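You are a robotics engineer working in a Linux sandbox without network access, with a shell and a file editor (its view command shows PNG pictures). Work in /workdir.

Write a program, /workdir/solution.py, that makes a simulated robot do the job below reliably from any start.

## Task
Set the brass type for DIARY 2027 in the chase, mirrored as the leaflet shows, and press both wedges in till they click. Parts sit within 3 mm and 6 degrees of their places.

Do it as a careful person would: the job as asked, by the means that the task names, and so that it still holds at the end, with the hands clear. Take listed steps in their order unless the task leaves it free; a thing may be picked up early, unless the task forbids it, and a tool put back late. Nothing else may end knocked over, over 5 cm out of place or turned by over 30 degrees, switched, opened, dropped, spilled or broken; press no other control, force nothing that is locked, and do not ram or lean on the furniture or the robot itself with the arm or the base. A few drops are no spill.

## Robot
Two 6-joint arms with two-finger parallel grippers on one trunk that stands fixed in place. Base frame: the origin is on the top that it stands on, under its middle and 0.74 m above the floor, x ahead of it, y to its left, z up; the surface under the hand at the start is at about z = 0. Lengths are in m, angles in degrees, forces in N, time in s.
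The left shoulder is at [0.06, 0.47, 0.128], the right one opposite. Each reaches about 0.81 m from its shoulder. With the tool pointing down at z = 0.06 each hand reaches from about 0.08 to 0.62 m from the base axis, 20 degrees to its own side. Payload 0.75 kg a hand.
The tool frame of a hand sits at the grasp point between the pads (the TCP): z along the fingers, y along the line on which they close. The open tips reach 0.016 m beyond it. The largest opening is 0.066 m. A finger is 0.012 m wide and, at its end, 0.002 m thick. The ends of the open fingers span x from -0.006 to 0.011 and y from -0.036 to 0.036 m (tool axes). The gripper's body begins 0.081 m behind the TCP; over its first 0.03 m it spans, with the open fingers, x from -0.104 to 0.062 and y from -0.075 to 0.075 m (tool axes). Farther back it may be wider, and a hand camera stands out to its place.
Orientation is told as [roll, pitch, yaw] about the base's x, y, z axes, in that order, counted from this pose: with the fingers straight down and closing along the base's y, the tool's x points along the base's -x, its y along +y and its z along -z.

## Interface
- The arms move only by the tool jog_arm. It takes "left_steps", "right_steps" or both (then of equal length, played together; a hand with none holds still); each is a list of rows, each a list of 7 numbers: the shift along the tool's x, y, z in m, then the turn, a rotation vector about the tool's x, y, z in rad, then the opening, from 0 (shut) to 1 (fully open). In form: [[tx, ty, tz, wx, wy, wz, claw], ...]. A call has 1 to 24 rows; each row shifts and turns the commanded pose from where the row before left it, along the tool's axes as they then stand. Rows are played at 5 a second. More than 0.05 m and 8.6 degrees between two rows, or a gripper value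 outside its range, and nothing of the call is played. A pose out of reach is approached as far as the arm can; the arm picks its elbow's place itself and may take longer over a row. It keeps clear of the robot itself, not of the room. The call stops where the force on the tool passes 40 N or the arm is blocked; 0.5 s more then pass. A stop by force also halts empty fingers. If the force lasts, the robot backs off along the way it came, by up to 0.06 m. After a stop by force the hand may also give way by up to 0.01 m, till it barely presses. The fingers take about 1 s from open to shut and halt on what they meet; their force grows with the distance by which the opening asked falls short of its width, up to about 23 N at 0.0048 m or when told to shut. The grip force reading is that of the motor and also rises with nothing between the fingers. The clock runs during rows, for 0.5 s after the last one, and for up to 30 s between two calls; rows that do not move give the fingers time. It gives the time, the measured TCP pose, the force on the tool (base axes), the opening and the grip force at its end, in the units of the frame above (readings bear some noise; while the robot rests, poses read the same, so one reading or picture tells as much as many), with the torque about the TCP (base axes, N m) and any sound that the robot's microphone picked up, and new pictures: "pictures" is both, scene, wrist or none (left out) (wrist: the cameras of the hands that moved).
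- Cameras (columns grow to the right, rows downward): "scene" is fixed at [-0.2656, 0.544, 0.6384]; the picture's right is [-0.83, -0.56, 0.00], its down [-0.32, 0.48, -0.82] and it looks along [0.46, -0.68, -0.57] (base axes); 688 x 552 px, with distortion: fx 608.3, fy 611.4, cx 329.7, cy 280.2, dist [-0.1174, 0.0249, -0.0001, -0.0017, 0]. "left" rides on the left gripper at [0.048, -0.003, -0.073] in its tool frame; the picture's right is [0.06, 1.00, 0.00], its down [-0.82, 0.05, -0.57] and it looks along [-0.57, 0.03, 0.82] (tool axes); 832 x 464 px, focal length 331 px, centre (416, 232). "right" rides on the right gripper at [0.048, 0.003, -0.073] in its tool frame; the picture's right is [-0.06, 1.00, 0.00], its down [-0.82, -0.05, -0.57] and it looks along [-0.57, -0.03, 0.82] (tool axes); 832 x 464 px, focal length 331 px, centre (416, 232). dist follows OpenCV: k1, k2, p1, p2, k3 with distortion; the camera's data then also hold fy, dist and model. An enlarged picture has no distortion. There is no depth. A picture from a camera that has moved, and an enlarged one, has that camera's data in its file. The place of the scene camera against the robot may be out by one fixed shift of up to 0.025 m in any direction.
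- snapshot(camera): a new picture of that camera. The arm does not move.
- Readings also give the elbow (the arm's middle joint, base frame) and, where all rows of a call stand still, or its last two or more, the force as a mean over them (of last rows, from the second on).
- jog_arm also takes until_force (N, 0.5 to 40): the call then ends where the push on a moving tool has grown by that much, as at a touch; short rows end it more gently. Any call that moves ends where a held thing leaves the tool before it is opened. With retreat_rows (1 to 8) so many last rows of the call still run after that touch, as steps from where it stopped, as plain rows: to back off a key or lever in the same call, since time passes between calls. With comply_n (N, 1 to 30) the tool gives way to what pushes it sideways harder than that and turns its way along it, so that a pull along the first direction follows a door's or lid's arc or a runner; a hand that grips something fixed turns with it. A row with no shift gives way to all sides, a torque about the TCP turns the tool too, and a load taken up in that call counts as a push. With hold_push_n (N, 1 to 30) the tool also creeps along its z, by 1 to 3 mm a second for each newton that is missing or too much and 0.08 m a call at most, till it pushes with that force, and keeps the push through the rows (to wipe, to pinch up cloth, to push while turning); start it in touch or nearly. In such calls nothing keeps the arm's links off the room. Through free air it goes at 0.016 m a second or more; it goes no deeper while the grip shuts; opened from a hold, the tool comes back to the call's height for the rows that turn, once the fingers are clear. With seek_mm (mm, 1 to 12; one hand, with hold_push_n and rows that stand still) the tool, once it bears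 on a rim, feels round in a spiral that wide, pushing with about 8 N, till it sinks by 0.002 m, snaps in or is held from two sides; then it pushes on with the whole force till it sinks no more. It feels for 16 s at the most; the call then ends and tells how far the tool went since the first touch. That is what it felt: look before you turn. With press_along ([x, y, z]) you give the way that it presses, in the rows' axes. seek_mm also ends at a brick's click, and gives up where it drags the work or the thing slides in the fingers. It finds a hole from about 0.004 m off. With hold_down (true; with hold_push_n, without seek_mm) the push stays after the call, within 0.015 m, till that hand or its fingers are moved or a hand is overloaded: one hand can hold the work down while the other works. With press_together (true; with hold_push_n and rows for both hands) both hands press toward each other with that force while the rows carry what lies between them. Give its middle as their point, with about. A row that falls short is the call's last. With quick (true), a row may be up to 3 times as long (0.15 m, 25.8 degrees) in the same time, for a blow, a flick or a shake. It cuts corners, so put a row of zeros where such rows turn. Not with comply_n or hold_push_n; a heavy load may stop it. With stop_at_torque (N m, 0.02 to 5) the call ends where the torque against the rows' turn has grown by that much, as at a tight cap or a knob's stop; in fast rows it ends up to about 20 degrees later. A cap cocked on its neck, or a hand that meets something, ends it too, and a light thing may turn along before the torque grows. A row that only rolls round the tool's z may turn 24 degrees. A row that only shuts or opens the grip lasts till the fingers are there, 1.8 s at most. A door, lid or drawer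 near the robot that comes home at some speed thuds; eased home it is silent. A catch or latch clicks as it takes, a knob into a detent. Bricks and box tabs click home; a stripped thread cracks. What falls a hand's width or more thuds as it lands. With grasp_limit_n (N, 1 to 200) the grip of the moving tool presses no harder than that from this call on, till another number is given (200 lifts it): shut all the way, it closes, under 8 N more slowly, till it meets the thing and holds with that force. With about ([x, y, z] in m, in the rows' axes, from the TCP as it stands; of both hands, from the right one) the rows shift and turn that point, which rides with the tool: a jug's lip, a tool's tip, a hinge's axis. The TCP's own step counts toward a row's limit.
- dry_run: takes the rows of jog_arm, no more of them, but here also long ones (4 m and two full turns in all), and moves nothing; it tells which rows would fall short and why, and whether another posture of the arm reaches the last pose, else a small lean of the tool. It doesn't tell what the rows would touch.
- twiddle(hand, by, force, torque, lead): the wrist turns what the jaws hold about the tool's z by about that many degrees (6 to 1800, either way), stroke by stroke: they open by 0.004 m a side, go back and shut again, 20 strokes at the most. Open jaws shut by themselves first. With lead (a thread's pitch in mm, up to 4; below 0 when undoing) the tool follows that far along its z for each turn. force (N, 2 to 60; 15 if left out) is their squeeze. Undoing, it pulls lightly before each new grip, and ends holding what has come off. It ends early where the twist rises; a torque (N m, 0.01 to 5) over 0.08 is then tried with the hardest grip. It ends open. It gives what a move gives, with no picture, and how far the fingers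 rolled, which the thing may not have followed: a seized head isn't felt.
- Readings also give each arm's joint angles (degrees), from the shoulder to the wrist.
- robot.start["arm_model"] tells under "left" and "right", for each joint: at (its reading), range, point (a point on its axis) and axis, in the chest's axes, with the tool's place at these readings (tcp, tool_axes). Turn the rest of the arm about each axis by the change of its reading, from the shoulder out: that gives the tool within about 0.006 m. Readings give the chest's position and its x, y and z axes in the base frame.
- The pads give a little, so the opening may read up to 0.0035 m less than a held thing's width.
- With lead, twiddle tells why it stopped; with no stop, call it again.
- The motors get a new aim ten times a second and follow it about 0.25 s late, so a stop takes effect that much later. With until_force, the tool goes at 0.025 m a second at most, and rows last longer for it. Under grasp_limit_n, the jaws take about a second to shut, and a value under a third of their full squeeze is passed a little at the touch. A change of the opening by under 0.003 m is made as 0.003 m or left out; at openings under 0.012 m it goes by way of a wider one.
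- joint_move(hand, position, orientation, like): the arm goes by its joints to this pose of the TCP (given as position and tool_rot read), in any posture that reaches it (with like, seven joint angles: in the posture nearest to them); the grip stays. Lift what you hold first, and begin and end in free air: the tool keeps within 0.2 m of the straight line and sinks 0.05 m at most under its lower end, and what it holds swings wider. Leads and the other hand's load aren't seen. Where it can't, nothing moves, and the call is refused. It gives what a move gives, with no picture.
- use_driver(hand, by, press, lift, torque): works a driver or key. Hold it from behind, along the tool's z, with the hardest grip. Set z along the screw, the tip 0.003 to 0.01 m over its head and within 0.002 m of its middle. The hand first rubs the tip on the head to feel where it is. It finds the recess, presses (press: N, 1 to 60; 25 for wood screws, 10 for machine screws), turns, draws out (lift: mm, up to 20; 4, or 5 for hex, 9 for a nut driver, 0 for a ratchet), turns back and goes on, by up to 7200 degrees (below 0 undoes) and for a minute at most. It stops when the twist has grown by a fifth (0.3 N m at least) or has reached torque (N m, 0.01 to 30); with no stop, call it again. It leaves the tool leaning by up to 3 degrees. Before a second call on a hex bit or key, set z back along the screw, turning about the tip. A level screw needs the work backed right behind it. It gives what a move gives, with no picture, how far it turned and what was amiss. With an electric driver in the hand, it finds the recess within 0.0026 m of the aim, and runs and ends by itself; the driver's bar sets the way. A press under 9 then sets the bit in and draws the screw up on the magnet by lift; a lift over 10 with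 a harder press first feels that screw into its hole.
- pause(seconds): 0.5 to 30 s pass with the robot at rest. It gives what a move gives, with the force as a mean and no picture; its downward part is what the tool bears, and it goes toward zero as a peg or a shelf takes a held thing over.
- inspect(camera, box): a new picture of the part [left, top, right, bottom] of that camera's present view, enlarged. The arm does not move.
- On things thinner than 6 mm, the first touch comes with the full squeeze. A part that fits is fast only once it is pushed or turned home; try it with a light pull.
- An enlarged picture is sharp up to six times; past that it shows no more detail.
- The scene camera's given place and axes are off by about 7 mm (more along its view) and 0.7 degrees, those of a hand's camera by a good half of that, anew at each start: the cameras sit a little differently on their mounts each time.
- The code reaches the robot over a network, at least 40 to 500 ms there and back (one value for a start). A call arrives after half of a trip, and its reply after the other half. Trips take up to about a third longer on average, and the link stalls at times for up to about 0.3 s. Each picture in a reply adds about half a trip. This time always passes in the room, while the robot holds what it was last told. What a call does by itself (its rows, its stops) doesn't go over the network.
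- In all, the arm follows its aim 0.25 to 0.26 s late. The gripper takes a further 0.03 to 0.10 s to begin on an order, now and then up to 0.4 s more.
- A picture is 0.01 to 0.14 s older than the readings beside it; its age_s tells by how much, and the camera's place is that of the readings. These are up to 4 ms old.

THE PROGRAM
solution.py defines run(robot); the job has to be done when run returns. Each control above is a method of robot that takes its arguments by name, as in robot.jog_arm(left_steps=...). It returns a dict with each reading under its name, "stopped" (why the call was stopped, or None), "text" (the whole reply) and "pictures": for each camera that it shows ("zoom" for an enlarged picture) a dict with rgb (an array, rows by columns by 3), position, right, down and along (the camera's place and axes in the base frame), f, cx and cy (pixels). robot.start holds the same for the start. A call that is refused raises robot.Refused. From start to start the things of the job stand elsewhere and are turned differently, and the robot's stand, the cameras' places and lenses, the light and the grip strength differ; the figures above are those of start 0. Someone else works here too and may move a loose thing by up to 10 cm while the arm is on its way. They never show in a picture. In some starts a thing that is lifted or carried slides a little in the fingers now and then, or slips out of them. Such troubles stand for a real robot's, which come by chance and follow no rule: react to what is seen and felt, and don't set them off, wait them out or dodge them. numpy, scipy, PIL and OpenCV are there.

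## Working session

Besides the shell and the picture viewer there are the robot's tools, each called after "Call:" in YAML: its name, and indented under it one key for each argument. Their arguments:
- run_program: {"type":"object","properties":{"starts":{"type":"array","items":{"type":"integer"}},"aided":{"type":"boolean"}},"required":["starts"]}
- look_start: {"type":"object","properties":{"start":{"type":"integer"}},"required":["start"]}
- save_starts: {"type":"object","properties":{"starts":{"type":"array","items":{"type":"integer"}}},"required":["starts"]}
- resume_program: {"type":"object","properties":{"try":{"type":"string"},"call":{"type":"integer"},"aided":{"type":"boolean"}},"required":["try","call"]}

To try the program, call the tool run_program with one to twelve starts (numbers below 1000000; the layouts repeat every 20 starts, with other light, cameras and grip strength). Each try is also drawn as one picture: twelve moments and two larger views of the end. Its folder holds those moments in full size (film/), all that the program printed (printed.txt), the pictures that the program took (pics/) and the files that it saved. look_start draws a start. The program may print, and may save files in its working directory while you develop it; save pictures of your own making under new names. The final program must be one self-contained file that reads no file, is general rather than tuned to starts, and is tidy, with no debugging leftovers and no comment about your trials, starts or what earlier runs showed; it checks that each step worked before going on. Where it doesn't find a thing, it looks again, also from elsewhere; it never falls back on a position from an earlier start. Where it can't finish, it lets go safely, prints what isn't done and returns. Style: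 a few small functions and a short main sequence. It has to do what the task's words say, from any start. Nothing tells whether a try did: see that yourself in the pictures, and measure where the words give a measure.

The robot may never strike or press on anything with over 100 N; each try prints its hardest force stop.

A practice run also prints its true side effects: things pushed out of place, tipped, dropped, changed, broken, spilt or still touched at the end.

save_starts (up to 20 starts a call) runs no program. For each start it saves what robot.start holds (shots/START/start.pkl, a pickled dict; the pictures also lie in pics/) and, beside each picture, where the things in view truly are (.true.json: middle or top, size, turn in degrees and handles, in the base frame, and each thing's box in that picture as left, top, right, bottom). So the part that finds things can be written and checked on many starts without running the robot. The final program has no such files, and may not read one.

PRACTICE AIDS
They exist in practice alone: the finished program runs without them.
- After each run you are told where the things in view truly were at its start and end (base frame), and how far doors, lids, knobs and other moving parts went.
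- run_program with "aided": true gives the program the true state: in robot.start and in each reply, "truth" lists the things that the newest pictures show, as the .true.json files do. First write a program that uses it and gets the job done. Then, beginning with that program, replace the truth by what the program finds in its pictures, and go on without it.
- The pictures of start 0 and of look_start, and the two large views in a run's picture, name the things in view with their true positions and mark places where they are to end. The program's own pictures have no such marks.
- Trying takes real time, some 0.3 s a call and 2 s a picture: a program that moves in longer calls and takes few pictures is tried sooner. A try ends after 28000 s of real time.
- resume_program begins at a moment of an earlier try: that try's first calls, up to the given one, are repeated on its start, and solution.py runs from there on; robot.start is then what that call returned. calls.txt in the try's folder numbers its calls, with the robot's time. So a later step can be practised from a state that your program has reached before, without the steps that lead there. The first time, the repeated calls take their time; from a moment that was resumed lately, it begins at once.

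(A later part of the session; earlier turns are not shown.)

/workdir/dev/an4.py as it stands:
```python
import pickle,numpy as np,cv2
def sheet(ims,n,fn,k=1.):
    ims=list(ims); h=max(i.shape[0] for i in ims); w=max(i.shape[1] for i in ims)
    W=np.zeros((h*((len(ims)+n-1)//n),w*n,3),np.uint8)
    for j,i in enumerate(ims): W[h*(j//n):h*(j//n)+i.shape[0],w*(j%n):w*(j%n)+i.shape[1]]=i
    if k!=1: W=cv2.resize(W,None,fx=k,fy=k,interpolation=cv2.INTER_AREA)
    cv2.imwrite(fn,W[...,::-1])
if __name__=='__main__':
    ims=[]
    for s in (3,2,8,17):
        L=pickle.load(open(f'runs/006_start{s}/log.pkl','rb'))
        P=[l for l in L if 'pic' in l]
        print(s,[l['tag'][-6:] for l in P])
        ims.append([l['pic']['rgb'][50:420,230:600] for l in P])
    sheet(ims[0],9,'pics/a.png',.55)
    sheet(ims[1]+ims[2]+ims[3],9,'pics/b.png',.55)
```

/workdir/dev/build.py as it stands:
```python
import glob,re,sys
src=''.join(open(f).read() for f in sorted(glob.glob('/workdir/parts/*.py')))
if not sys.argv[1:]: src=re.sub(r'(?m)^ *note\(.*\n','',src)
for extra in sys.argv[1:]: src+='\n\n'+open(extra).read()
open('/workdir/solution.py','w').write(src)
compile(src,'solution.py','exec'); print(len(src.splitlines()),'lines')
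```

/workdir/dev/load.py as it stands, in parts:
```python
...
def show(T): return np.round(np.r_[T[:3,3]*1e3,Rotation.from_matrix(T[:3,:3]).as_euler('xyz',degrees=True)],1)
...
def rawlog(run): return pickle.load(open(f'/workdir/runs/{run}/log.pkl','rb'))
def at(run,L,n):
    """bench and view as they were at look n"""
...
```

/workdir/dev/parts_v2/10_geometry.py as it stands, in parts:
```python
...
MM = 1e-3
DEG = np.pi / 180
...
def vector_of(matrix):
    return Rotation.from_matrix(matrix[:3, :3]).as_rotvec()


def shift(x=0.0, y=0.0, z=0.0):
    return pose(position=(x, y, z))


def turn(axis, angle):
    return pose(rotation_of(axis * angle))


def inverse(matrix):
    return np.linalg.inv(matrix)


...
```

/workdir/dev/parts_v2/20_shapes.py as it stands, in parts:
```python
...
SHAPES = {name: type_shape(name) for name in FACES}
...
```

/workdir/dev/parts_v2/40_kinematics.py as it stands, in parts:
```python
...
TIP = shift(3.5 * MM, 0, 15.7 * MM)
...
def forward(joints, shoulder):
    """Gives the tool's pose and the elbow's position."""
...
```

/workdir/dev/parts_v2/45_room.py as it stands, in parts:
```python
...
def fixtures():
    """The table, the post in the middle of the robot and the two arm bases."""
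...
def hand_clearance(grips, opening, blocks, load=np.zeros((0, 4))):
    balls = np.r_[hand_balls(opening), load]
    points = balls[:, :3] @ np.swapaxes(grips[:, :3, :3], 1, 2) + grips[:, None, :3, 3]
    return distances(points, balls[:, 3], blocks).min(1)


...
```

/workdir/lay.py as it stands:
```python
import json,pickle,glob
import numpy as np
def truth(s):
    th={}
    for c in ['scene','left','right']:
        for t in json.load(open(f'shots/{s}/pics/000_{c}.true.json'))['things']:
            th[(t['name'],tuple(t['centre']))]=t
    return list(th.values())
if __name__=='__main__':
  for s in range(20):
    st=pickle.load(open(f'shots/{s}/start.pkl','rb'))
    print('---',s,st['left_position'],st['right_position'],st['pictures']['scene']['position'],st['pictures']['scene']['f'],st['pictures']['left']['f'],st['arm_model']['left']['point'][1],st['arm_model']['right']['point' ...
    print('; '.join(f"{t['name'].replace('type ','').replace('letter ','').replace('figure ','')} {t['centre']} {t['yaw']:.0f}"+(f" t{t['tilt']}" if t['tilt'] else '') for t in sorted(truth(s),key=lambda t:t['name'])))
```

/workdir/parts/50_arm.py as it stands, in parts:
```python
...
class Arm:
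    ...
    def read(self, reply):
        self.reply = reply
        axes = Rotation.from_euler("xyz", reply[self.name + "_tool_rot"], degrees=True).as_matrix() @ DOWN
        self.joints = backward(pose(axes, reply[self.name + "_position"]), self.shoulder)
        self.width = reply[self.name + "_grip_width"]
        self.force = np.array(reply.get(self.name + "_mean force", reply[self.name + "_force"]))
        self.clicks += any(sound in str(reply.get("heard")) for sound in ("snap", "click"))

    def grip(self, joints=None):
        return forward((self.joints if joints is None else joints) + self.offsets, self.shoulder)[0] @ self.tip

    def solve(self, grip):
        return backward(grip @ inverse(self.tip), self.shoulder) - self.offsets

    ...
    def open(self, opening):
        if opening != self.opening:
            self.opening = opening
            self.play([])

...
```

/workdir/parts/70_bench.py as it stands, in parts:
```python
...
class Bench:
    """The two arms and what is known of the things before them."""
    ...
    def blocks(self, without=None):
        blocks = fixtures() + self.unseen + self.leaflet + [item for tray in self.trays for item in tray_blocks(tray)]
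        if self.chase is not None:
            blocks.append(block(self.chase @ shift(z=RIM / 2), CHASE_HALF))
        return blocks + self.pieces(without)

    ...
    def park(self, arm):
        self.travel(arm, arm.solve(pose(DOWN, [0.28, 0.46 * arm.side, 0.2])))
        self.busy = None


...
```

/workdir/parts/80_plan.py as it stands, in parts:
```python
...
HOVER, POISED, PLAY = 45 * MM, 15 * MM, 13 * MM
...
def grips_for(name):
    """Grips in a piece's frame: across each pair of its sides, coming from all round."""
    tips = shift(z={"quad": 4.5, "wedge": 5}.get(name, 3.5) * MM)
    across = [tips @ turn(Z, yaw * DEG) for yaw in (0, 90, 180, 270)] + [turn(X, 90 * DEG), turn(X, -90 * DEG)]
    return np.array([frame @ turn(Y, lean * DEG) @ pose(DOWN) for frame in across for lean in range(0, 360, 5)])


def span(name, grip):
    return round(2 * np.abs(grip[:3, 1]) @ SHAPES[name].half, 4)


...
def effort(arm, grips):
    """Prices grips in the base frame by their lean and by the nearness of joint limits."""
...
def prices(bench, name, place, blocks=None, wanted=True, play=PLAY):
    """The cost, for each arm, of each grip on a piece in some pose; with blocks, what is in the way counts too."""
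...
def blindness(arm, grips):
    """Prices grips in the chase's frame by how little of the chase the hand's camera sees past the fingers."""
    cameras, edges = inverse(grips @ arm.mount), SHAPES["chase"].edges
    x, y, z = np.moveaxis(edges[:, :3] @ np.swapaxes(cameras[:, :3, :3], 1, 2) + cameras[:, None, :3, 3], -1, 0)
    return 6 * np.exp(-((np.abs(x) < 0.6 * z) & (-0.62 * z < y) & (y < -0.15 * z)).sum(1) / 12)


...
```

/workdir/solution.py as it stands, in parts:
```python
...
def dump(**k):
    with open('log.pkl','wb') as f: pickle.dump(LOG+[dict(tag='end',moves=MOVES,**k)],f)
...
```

View /workdir/pics/a.png

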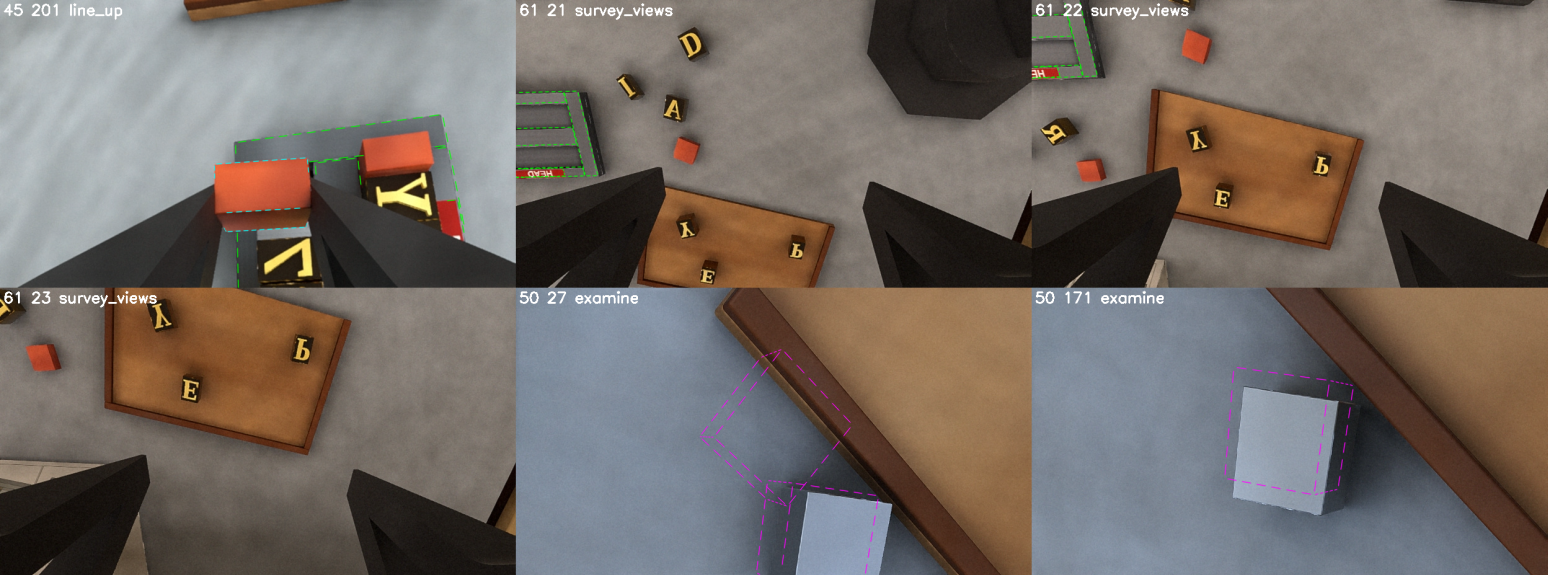

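```bash
cd /workdir; (python dev/t17.py 0 1 2 3 4 5 6 7 8 9 > /tmp/a.txt &  python dev/t17.py 10 11 12 13 14 15 16 17 18 19 > /tmp/b.txt; wait); cat /tmp/a.txt /tmp/b.txt | sed -E 's/[A-Z0-9]:[lr][0-9]+ //g' | cut -c1-260
cat > dev/t27.py <<'E'
exec(open('/workdir/dev/load.py').read())
run='019_start50'; L=rawlog(run); n=[k for k,l in enumerate(L[:-1]) if l['chain'][0]=='come_down_on' or l['chain'][1]=='come_down_on'][-1]
b,a,v=at(run,L,n); print(show(b.chase),[np.round(np.degrees(x.offsets),1) for x in b.arms],[show(t) for t in b.trays],show(b.leaflet[1].pose))
seat=shift(-.0472,.023,.023); grips=grips_for('wedge')
for tw in SHAPES['wedge'].twins[:1]:
    e=prices(b,'wedge',b.chase@seat@tw,None,np.abs(grips[:,1,1])>.9); c=prices(b,'wedge',b.chase@seat@tw,b.blocks(),np.abs(grips[:,1,1])>.9)
    for s,k in np.argwhere(np.isfinite(e)): print(s,k,np.round((b.chase@seat@tw@grips[k])[:3,2],2),round(e[s,k],1),round(c[s,k],1),round(blindness(b.arms[s],(shift(z=POISED)@seat@tw@grips[k])[None])[0],1),np.round(np.degrees(b.arms[s].solve(b.chase@seat@tw@grips[k]))))
E
python dev/t27.py | awk 'NR==1 || NR%2==0'
```

```text
0 quad:r0 wedge:l40/50 wedge:r45 6 s
1 2:FAIL quad:r0 wedge:l45 wedge:l0>(0.32,0.04)r55/35 8 s
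2 quad:l5 wedge:l0>(0.35,0.27)l45 wedge:l40/50 7 s
3 R? quad:r5 wedge:l0>(0.10,0.14)r50/40 wedge:l0>(0.10,0.14)r50/40 9 s
4 quad:l0 wedge:l0>(0.25,-0.01)r45 wedge:r45 8 s
5 R:r20>(0.15,0.02)l0 quad:r0 wedge:r45 wedge:r0>(0.20,-0.08)l40/50 7 s
6 I:l40/50 0:r5>(0.17,0.02)l0 quad:r25 wedge:l40/50 wedge:l55/35 7 s
7 2:r20>(0.42,-0.28)r0 quad:r0 wedge:l50/40 wedge:r0>(0.15,0.04)l50/40 7 s
8 D:l15>(0.27,0.12)l0 quad:r0 wedge:l45 wedge:l40/50 8 s
9 quad:r0 wedge:l40/50 wedge:r40/50 5 s
10 quad:r0 wedge:r0>(0.32,-0.03)l40/50 wedge:r15>(0.37,-0.23)r55/35 8 s
11 quad:r5 wedge:l45 wedge:r0>(0.25,-0.03)l45 7 s
12 quad:r0 wedge:r45 wedge:l0>(0.22,0.07)r45 6 s
13 quad:r0 wedge:l0>(0.30,0.19)l45 wedge:r40/50 8 s
14 quad:r0 wedge:l40/50 wedge:l40/50 4 s
15 quad:r0 wedge:r0>(0.32,-0.28)r40/50 wedge:r0>(0.35,-0.21)r40/50 8 s
16 quad:l15 wedge:FAIL wedge:l40/50 6 s
17 quad:r0 wedge:l10>(0.32,0.24)l40/50 wedge:l45 6 s
18 quad:r0 wedge:l45 wedge:r45 5 s
19 quad:r15 wedge:r0>(0.20,-0.06)l40/50 wedge:l0>(0.42,0.27)l45 8 s
[202.7 -30.4  -0.1  -0.   -0.  -90.5] [array([-3.5,  0.7,  0.1,  8.7, -0.5, -4.4]), array([ 1.7, -0.2, -0.4, -0.5, -0.7,  0.7])] [array([263.8, 229.5,   0. ,   0. ,   0. ,  91.6]), array([ 297.7, -310.2,    0. ,    0. ,    0. ,  104.4])] [589.5 -74.9  50.    0.    0.   -2. ]
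0 0 [-0. -0. -1.] 0.0 0.1 0.1 [-67.  30.  80.  -9.  69.  25.]
0 2 [ 0.    0.17 -0.98] 0.1 0.2 0.1 [-68.  38.  68.  -5.  83.  23.]
0 4 [ 0.    0.34 -0.94] 1.0 1.0 0.1 [-69.  47.  54.  -3.  98.  22.]
0 64 [-0.01 -0.64 -0.77] 2.4 2.6 0.0 [-59.  15. 117. -69.  21.  86.]
0 66 [-0.   -0.5  -0.87] 1.2 1.3 0.0 [-61.  17. 109. -36.  29.  52.]
0 68 [-0.   -0.34 -0.94] 0.5 0.6 0.0 [-63.  20. 101. -21.  41.  36.]
0 70 [-0.   -0.17 -0.98] 0.1 0.2 0.1 [-65.  24.  91. -13.  55.  29.]
0 144 [-0. -0. -1.] 0.2 0.3 0.0 [ -66.   29.   82.   -9.   68. -155.]
0 146 [-0.   -0.17 -0.98] 0.2 0.3 0.0 [ -65.   24.   93.  -14.   54. -151.]
0 148 [-0.   -0.34 -0.94] 0.5 0.6 0.1 [ -63.   19.  102.  -21.   40. -143.]
0 150 [-0.   -0.5  -0.87] 1.2 1.3 0.0 [ -61.   16.  111.  -38.   28. -126.]
0 152 [-0.01 -0.64 -0.77] 2.4 2.6 0.0 [-58.  15. 118. -72.  21. -91.]
0 212 [ 0.    0.34 -0.94] 0.8 0.9 0.0 [ -69.   45.   57.   -3.   97. -158.]
0 214 [ 0.    0.17 -0.98] 0.4 0.5 0.0 [ -68.   36.   70.   -5.   82. -157.]
1 0 [-0. -0. -1.] 0.6 0.6 0.1 [ 69.  36.  72.   1.  73. 160.]
1 2 [ 0.    0.17 -0.98] 0.5 0.5 0.2 [ 68.  30.  84.   5.  58. 157.]
1 4 [ 0.    0.34 -0.94] 0.6 0.7 0.2 [ 66.  25.  95.  12.  43. 150.]
1 6 [ 0.    0.5  -0.87] 1.1 1.3 0.2 [ 64.  22. 104.  26.  30. 137.]
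1 8 [ 0.01  0.64 -0.77] 2.5 2.6 0.4 [ 62.  20. 112.  57.  20. 105.]
1 10 [ 0.01  0.77 -0.64] 3.5 4.2 1.5 [ 61.  21. 119. 104.  22.  57.]
1 70 [-0.   -0.17 -0.98] 0.9 0.9 0.1 [ 70.  44.  58.  -2.  89. 162.]
1 144 [-0. -0. -1.] 0.0 0.1 0.0 [ 70.  38.  69.   0.  74. -19.]
1 146 [-0.   -0.17 -0.98] 0.3 0.4 0.1 [ 71.  46.  54.  -3.  90. -17.]
1 207 [ 0.01  0.71 -0.71] 3.2 3.5 0.0 [ 62.  20. 114.  77.  18. -95.]
1 209 [ 0.01  0.57 -0.82] 1.7 1.9 0.0 [ 64.  21. 107.  34.  24. -51.]
1 211 [ 0.    0.42 -0.91] 0.7 0.8 0.0 [ 66.  24.  98.  15.  37. -32.]
1 213 [ 0.    0.26 -0.97] 0.3 0.3 0.0 [ 68.  28.  88.   6.  52. -24.]
1 215 [ 0.    0.09 -1.  ] 0.0 0.1 0.0 [ 69.  34.  76.   2.  66. -20.]
```

```bash
cd /workdir; cat dev/p_dry.py; ls -la dev/t21.py dev/t22.py; cat dev/t22.py; grep -E "^2 " runs/009_start1/notes.txt; grep -B4 "out of reach" runs/019_start60/notes.txt | cut -c1-200; sed -n 252,270p runs/019_start50/notes.txt | cut -c1-120
```

```text
def rows_to(arm,grips):
    tools=[forward(arm.command,arm.shoulder)[0]]+[g@inverse(TIP) for g in grips]
    return [np.r_[s[:3,3],vector_of(s),1].tolist() for s in (inverse(a)@b for a,b in zip(tools,tools[1:]))]
def _run(robot):
    b=Bench(robot); b.trays=[]; b.park(b.arms[1]); b.park(b.arms[0]); rng=np.random.default_rng(0); out=[]
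    for a in b.arms:
      n=0
      while n<(1100 if a.side>0 else 400):
        c=[a.shoulder[:2],np.zeros(2)][n%2]; r=rng.uniform(.07,.26); t=rng.uniform(-2,2); p=np.r_[c+r*np.array([np.cos(t),np.sin(t)]),rng.choice([.012,.02,.06,.12,.2])]
        R=spin(2,rng.uniform(-np.pi,np.pi))@spin(0,rng.normal(0,8*DEG))@spin(1,rng.choice([0,1,1])*rng.uniform(-50,50)*DEG)@DOWN
        g=pose(R,p); q=a.solve(g)
        if leeway(q)<1*DEG or clearance(a,q[None],fixtures())[0]<-.01: continue
        path=np.linspace(a.command,q,9)[1:]; G=a.grip(path); G[:-1,2,3]+=np.r_[.02,.04,.05,.05,.05,.05,.04]
        if leeway(a.solve(G)).min()<0: continue
        try: t=robot.dry_run(**{a.name+'_steps':rows_to(a,G)})['text']
        except robot.Refused as e: continue
        out.append((a.name,G,t)); n+=1
    pickle.dump(out,open('dry.pkl','wb'))
-rw-r--r-- 1 agent agent 1212 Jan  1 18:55 dev/t21.py
-rw-r--r-- 1 agent agent 1486 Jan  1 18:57 dev/t22.py
exec(open('/workdir/dev/load.py').read())
from scipy.optimize import differential_evolution
S=pickle.load(open('dev/selfhits.pkl','rb')); b=Bench(FakeRobot(2)); arms={a.name:a for a in b.arms}; F=fixtures()
pts=hand_balls(.066); pts=pts[(pts[:,3]>.003)|(pts[:,2]==0)]; P=[];H=[];Q=[];G=[]
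for h,q,hit,why,g in S:
    a=arms[h]; p=apply(g,pts[:,:3])
    if norm(g[:2,3])<norm(g[:2,3]-a.shoulder[:2]) or distances(p,pts[:,3],F[3:],.2).min()>.08: continue
    P.append((p-a.shoulder*[1,1,0])); H.append(hit); Q.append(q); G.append(g)
P,H,Q,G=map(np.array,(P,H,Q,G)); P=P.astype(np.float32)
def box(P,c,h): 
    o=np.abs(P-np.float32(c))-np.float32(h)
    return (np.sqrt((np.maximum(o,0)**2).sum(2))+np.minimum(o.max(2),0)-pts[:,3]).min(1)
def dist(v): return np.minimum(box(P,[v[5],0,0],[v[0],v[1],v[2]])-.01,box(P,[0,0,0],[0,0,v[3]])-v[4])
def loss(v):
    d=dist(v); return np.log1p(np.exp(np.clip(d[H]/.003,-30,30))).sum()*2+np.log1p(np.exp(np.clip(-d[~H]/.003,-30,30))).sum()
r=differential_evolution(loss,[(.04,.14),(.04,.14),(0,.13),(0.05,.2),(.03,.11),(-.04,.04)],maxiter=45,popsize=8,seed=0,polish=False); d=dist(r.x); print(np.round(r.x*1e3),r.fun,(d[H]>0).sum(),(d[~H]<0).sum())
k=np.flatnonzero(H); k=k[np.argsort(-d[k])][:8]
for i in k: print(round(d[i]*1e3),np.round(np.degrees(Q[i])).astype(int),np.round(G[i,:3,3]*1e3))
k=np.flatnonzero(~H); k=k[np.argsort(d[k])][:5]
for i in k: print('free',round(d[i]*1e3),np.round(np.degrees(Q[i])).astype(int),np.round(G[i,:3,3]*1e3))
   examine quad 173 [9.6 5.6 3.1 3.  1.2] [0.38 0.39 0.36 0.37 0.34] [224.7  44.4  25.8   2.4 -15.9  62.2]
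   examine quad 175 [5.7 5.  4.7 3.4 2.4] [0.37 0.35 0.34 0.3  0.32] [109.2  57.1  35.5   2.   65.5  95.3]
   examine quad 176 [10.3  5.7  4.7  3.4  2.4] [0.38 0.37 0.34 0.3  0.32] [109.9 103.6  28.3  91.4   2.1  63.3]
   examine quad 178 [3.6 3.5 3.4 3.2 2.9] [0.31 0.37 0.3  0.29 0.28] [ -37.4 -516.6   11.9   84.4   -4.7   89.7]
TROUBLE the right arm did not get there: out of reach 1460 1531
wedge left [349.4  -5.5   7.1 -57.   89.7  59.6] stop [ 0.  0. -1.] 895
   hover 183 0.6 [ 0.3 -5.2 -2.6 -0.4  0.4 -0.2]
   gripped 0.0238 [ 1.3 -0.  -0.4  0.   0.   0. ]
   held 184 0.53 0.53 53 [-1.5  0.1 -0.4  0.2 -0.1 -0.1] 0.0238
   held 185 0.6 0.61 52 [-0.   0.  -0.   0.1  0.6  0. ] 0.0238
   examine wedge 187 [27.3 16.7 11.9  4.2  4. ] [0.58 0.42 0.36 0.27 0.25] [ 75.1 -15.7   7.4  61.9  89.8 147.4]
wedge left [ 75.1 -15.7   7.4  61.9  89.8 147.4] stop [-0.26  0.02 -0.96] 1189
   hover 188 0.6 [ 0.2  0.5 -0.  -0.1 -0.2 -0.2]
   gripped 0.0248 [ 0.3  0.   1.5 -0.   0.  -0. ]
   held 189 0.47 0.51 62 [-0.1  0.   0.   0.4  1.   0.2] 0.0248
   held 190 0.47 0.47 62 [ 0.1 -0.1 -0.2  0.3 -0.3  0.2] 0.0248
   examine wedge 192 [28.6  8.   7.7  6.1  4.1] [0.6  0.31 0.3  0.29 0.27] [ 400.9  114.8    3.7   21.    89.2 -158.4]
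wedge left [ 400.9  114.8    3.7   21.    89.2 -158.4] stop [-0.01 -0.   -1.  ] 1227
   hover 193 0.56 [-0.4  0.   0.1  0.2 -0.7 -0.2]
   gripped 0.0241 [ 0.8 -0.   0.9  0.   0.   0. ]
   held 194 0.47 0.47 53 [ 1.   0.  -0.6  0.2  0.1 -0.3] 0.0241
   held 195 0.46 0.49 53 [ 0.   0.  -0.1  0.1  0.3 -0. ] 0.0241
   examine wedge 197 [25.8 14.   6.   5.5 -2.1] [0.49 0.36 0.27 0.26 0.17] [ 449.   266.2    2.    -1.3   89.3 -148.6]
wedge left [ 449.   266.2    2.    -1.3   89.3 -148.6] stop [-0.01 -0.01 -1.  ] 1267
```

```bash
cd /workdir; cat > dev/p_dry2.py <<'E'
def rows_to(arm,grips,claw):
    tools=[forward(arm.command,arm.shoulder)[0]]+[g@inverse(TIP) for g in grips]
    return [np.r_[s[:3,3],vector_of(s),claw].tolist() for s in (inverse(a)@b for a,b in zip(tools,tools[1:]))]
def _run(robot):
    b=Bench(robot); b.trays=[]; b.park(b.arms[1]); b.park(b.arms[0]); out=[]
    for name,x,y,yaw in (('2',173,-394,120),('2',166,-391,120),('2',43,-341,28),('R',73,346,-179),('D',216,510,-43),('2',173,394,20),('2',150,-360,70)):
        a=b.arms[y<0]; place=shift(x*MM,y*MM,11.5*MM)@turn(Z,yaw*DEG); grips=grips_for(name)
        e=effort(a,place@grips)
        for k in np.flatnonzero(np.isfinite(e)):
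            g=place@grips[k]; q=a.solve(g); op=span(name,grips[k])+13*MM
            path=np.linspace(a.command,a.solve(g@shift(z=-HOVER)),8)[1:]; G=a.grip(path); G[:-1,2,3]+=np.r_[.02,.04,.05,.05,.05,.04]
            G=np.r_[G,g[None]]
            try: t=robot.dry_run(**{a.name+'_steps':rows_to(a,G,op/.066)})['text']
            except robot.Refused as r: t='refused'
            out.append((name,x,y,k,g,op,a.name,q,t))
    pickle.dump(out,open('dry.pkl','wb'))
E
python dev/build.py dev/logging.inc dev/p_dry2.py
```

```text
1760 lines
```

Call:
run_program:
  starts: [61]

```text
start 61: the program ran to its end; ended at 186 s after 399 calls; force stops 0; side effects: none; picture: runs/020_start61/film.png
truly, at the start (base frame, m): type chase middle [0.219, -0.014, 0.01], turned -85.0 degrees; type letter d middle [0.109, 0.178, 0.012], turned -61.0 degrees; type letter i middle [0.156, 0.106, 0.012], turned -54.0 degrees; type letter a middle [0.175, 0.156, 0.012], turned 79.0 degrees; type letter r middle [0.321, 0.003, 0.012], turned 32.0 degrees; type letter y middle [0.318, 0.167, 0.02], turned -74.0 degrees; type figure two middle [0.166, -0.269, 0.012], turned -62.0 degrees; type figure nought middle [0.313, -0.13, 0.02], turned -72.0 degrees; type figure two middle [0.173, -0.394, 0.012], turned 120.0 degrees; type figure seven middle [0.345, -0.057, 0.012], turned 159.0 degrees; blank quad middle [0.34, -0.421, 0.01], turned -105.0 degrees; locking wedge middle [0.223, 0.165, 0.007], turned -19.0 degrees; locking wedge middle [0.367, 0.028, 0.007], turned -83.0 degrees; type letter e middle [0.386, 0.194, 0.02], turned -98.0 degrees; letter galley middle [0.363, 0.225, 0.007], turned -100.0 degrees; type figure six middle [0.264, -0.172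, 0.02], turned -88.0 degrees
truly, at the end (base frame, m): type letter d middle [0.109, 0.178, 0.012], turned -61.0 degrees; type letter a middle [0.175, 0.156, 0.012], turned 79.0 degrees; type letter r middle [0.321, 0.003, 0.012], turned 32.0 degrees; type letter y middle [0.318, 0.167, 0.02], turned -74.0 degrees; type figure two middle [0.166, -0.269, 0.012], turned -62.0 degrees; type figure nought middle [0.313, -0.13, 0.02], turned -72.0 degrees; type figure two middle [0.173, -0.394, 0.012], turned 120.0 degrees; type figure seven middle [0.345, -0.057, 0.012], turned 159.0 degrees; blank quad middle [0.34, -0.421, 0.01], turned -105.0 degrees; locking wedge middle [0.223, 0.165, 0.007], turned -19.0 degrees; locking wedge middle [0.367, 0.028, 0.007], turned -83.0 degrees; type letter p middle [0.339, 0.311, 0.02], turned -97.0 degrees; figure galley middle [0.304, -0.235, 0.007], turned -88.0 degrees; letter galley middle [0.363, 0.225, 0.007], turned -100.0 degrees; type figure six middle [0.264, -0.172, 0.02], turned -88.0 degrees; type letter e middle [0.386, 0.194, 0.02], turned -98.0 degrees
placed 0 clicks [0, 0]
```

```bash
cd /workdir; cat > dev/t28.py <<'E'
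exec(open('/workdir/dev/load.py').read())
import collections,re
D=pickle.load(open('runs/020_start61/dry.pkl','rb')); F=fixtures()
print(collections.Counter(re.sub(r'[\d.]+','#',d[-1])[:260] for d in D).most_common(4))
groups=collections.defaultdict(list)
for name,x,y,k,g,op,h,q,t in D:
    bad='row 8' in t or 'rows' in t and re.search(r'\b8\b',t) is not None
    groups[name,x,y].append((round(hand_clearance(g[None],op,F[1:])[0]*1e3),'X' if bad else 'o',k,round(np.degrees(np.arccos(np.clip(-g[2,2],-1,1))))))
for key,v in groups.items(): print(key,' '.join(f'{c}{b}' for c,b,k,l in sorted(v)))
E
python dev/t28.py
```

```text
[("right hand would fall short: row #, # (row #: the arm would meet the robot's body; short by # m and # degrees; no clear posture reaches the last pose from here)", 146), ("left hand would fall short: row #, # (row #: the arm would meet the robot's body; short by # m and # degrees; no clear posture reaches the last pose from here)", 93), ('every row is in reach', 79), ("right hand would fall short: row # (row #: the arm would meet the robot's body; short by # m and # degrees; no clear posture reaches the last pose from here)", 16)]
('2', 173, -394) -41o -41o -41o -41o -40o -40o -40o -40o -40o -40o -40o -39o -39o -39o -39o -39o -38o -38o -37o -36o -36o -36o -35o -34o -34o -34o -34o -33o -33o -32o -31o -30o -30o -29o -28o -28o -27o -27o -25o -24o -23o -22X -22o -19X -16o -13o -9o -8o -7o -7o -6o -6o -6o -6o
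('2', 166, -391) -42o -42o -41o -41o -41o -41o -41o -41o -41o -41o -41o -40o -40o -40o -40o -40o -39o -39o -39o -39o -38o -38o -38o -37o -37o -36o -35o -35o -35o -35o -34o -34o -34o -33o -33o -33o -32o -32o -31o -30o -29o -28o -19o -16X -15X -14o -13o -13o -13o -13o -12o -12o -12o -12o
('2', 43, -341) -60o -54o -46o -42o -40o -38o -37o -36o -35o -35o -33o -33o -31o -31o -28o -28o -26o -26o -25X -24o -23o -23o -21o -21o -20o -20o -19o -18o -17X -17X -16X -14X -14o -13X -11X -10X -10X -10X -9X -8X -3X 3o 8o 12o 12o 12o 13o 13o
('R', 73, 346) -40o -40o -39o -39o -39o -39o -38o -38o -38o -38o -37o -37o -37o -37o -37o -37o -37o -37o -36o -36o -34o -34o -33o -33o -32o -32o -32o -32o -32o -32o -32o -32o -32o -32o -31o -31o -31o -31o -31o -31o -23o -13o -4X 1X 4o 9o 14o 14o 14o 15o 15o 15o
('D', 216, 510) -53o -51o -49o -46o -43o -40o -37o -34o -33o -32o -32o -31o -29o -26o -25o -24o -22o -21o -18o -18o -17o -16o -13X -13o -10o -9X -8X -8X -4X -4X -4X -3X 0X 0X 1X 1o 4o 5X 5o 6o 9o 10X 10o 11o 13o 14o 14o 16o 17o 19o 20o 21o 23o 25o 25o 28o 29o 30o 30o 30o 30o 30o 30o 30o 30o
('2', 173, 394) -59o -59o -59o -56o -54o -52o -51o -48o -48o -45o -45o -44o -43o -42o -41o -41o -41o -39o -39o -39o -37o -37o -35o -35o -34o -34o -32o -31o -30X -30o -30o -29X -29o -25X -25X -25o -24o -22X -22X -21X -20o -20o -19o -19o -18o -17o -16o -15o -15o -14o -10o -9X -6X -5X -5X -5X -5X -5X -5X -5X -4X -4X
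('2', 150, -360) -52o -44X -39o -39o -38o -36X -35o -35o -35o -35o -35o -34o -34o -34o -34o -33o -33o -33o -33o -33o -33o -33o -33o -32o -32o -32o -32o -32o -32o -32o -31o -30o -30o -27o -26o -25o -25o -24o -23o -22X -22X -21X -20X -20X -20X -19o -13X -7X -3o 0o 2o 2o 2o 2o 3o 3o 3o 3o
```

```bash
cd /workdir && ls && ls parts dev runs && wc -l parts/*.py && cat dev/build.py dev/ed.py
```

```text
dev
lay.py
parts
pics
runs
shots
solution.py
start0
dev:
an1.py
an10.py
an11.py
an12.py
an13.py
an2.py
an3.py
an4.py
an5.py
an6.py
an7.py
an8.py
an9.py
base0.py
base1.py
build.py
calib.pkl
chasefits.pkl
chasefits2.pkl
ed.py
glyphims.pkl
glyphs.pkl
kin0.py
lo.py
load.py
logging.inc
ls.py
m.py
m2.py
mkglyphs.py
mkstate.py
p_back.py
p_dry.py
p_dry2.py
p_exam.py
p_press.py
p_ramp.py
p_steer.py
p_survey.py
parts_v1
parts_v2
plot.py
selfhits.pkl
state.inc
t1.py
t10.py
t11.py
t12.py
t13.py
t14.py
t15.py
t16.py
t17.py
t18.py
t19.py
t2.py
t20.py
t21.py
t22.py
t23.py
t24.py
t25.py
t26.py
t27.py
t28.py
t3.py
t4.py
t5.py
t6.py
t7.py
t8.py
t9.py
v.py
vis0.py
w.py

parts:
00_head.py
10_geometry.py
15_faces.py
20_shapes.py
30_fit.py
40_kinematics.py
45_room.py
50_arm.py
60_chase.py
62_plan_view.py
64_pieces.py
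70_bench.py
72_examine.py
80_plan.py
85_handle.py
90_main.py

runs:
005_start3
006_start17
006_start2
006_start3
006_start8
007_start10
008_start10
008_start17
008_start2
008_start8
009_start0
009_start1
009_start10
009_start12
009_start17
009_start18
009_start2
009_start6
009_start8
010_start17
010_start18
010_start2
010_start6
010_start8
011_start0
011_start18
011_start9
012_start9
013_start22
013_start26
013_start36
013_start37
014_start2
015_start2
016_start36
017_start36
018_start22
018_start36
018_start37
018_start43
018_start44
018_start45
018_start47
018_start51
019_start45
019_start48
019_start49
019_start50
019_start52
019_start53
019_start54
019_start55
019_start58
019_start59
019_start60
019_start61
020_start61
   13 parts/00_head.py
   63 parts/10_geometry.py
   34 parts/15_faces.py
  107 parts/20_shapes.py
  130 parts/30_fit.py
   51 parts/40_kinematics.py
  104 parts/45_room.py
  150 parts/50_arm.py
   75 parts/60_chase.py
   53 parts/62_plan_view.py
  134 parts/64_pieces.py
  166 parts/70_bench.py
  122 parts/72_examine.py
  100 parts/80_plan.py
  269 parts/85_handle.py
  128 parts/90_main.py
 1699 total
import glob,re,sys
src=''.join(open(f).read() for f in sorted(glob.glob('/workdir/parts/*.py')))
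if not sys.argv[1:]: src=re.sub(r'(?m)^ *note\(.*\n','',src)
for extra in sys.argv[1:]: src+='\n\n'+open(extra).read()
open('/workdir/solution.py','w').write(src)
compile(src,'solution.py','exec'); print(len(src.splitlines()),'lines')
def sub(f,a,b):
    s=open(f).read(); assert s.count(a)==1,(f,a,s.count(a)); open(f,'w').write(s.replace(a,b))
def between(f,a,b,new):
    s=open(f).read(); i=s.index(a); j=s.index(b,i); open(f,'w').write(s[:i]+new+s[j:])
```

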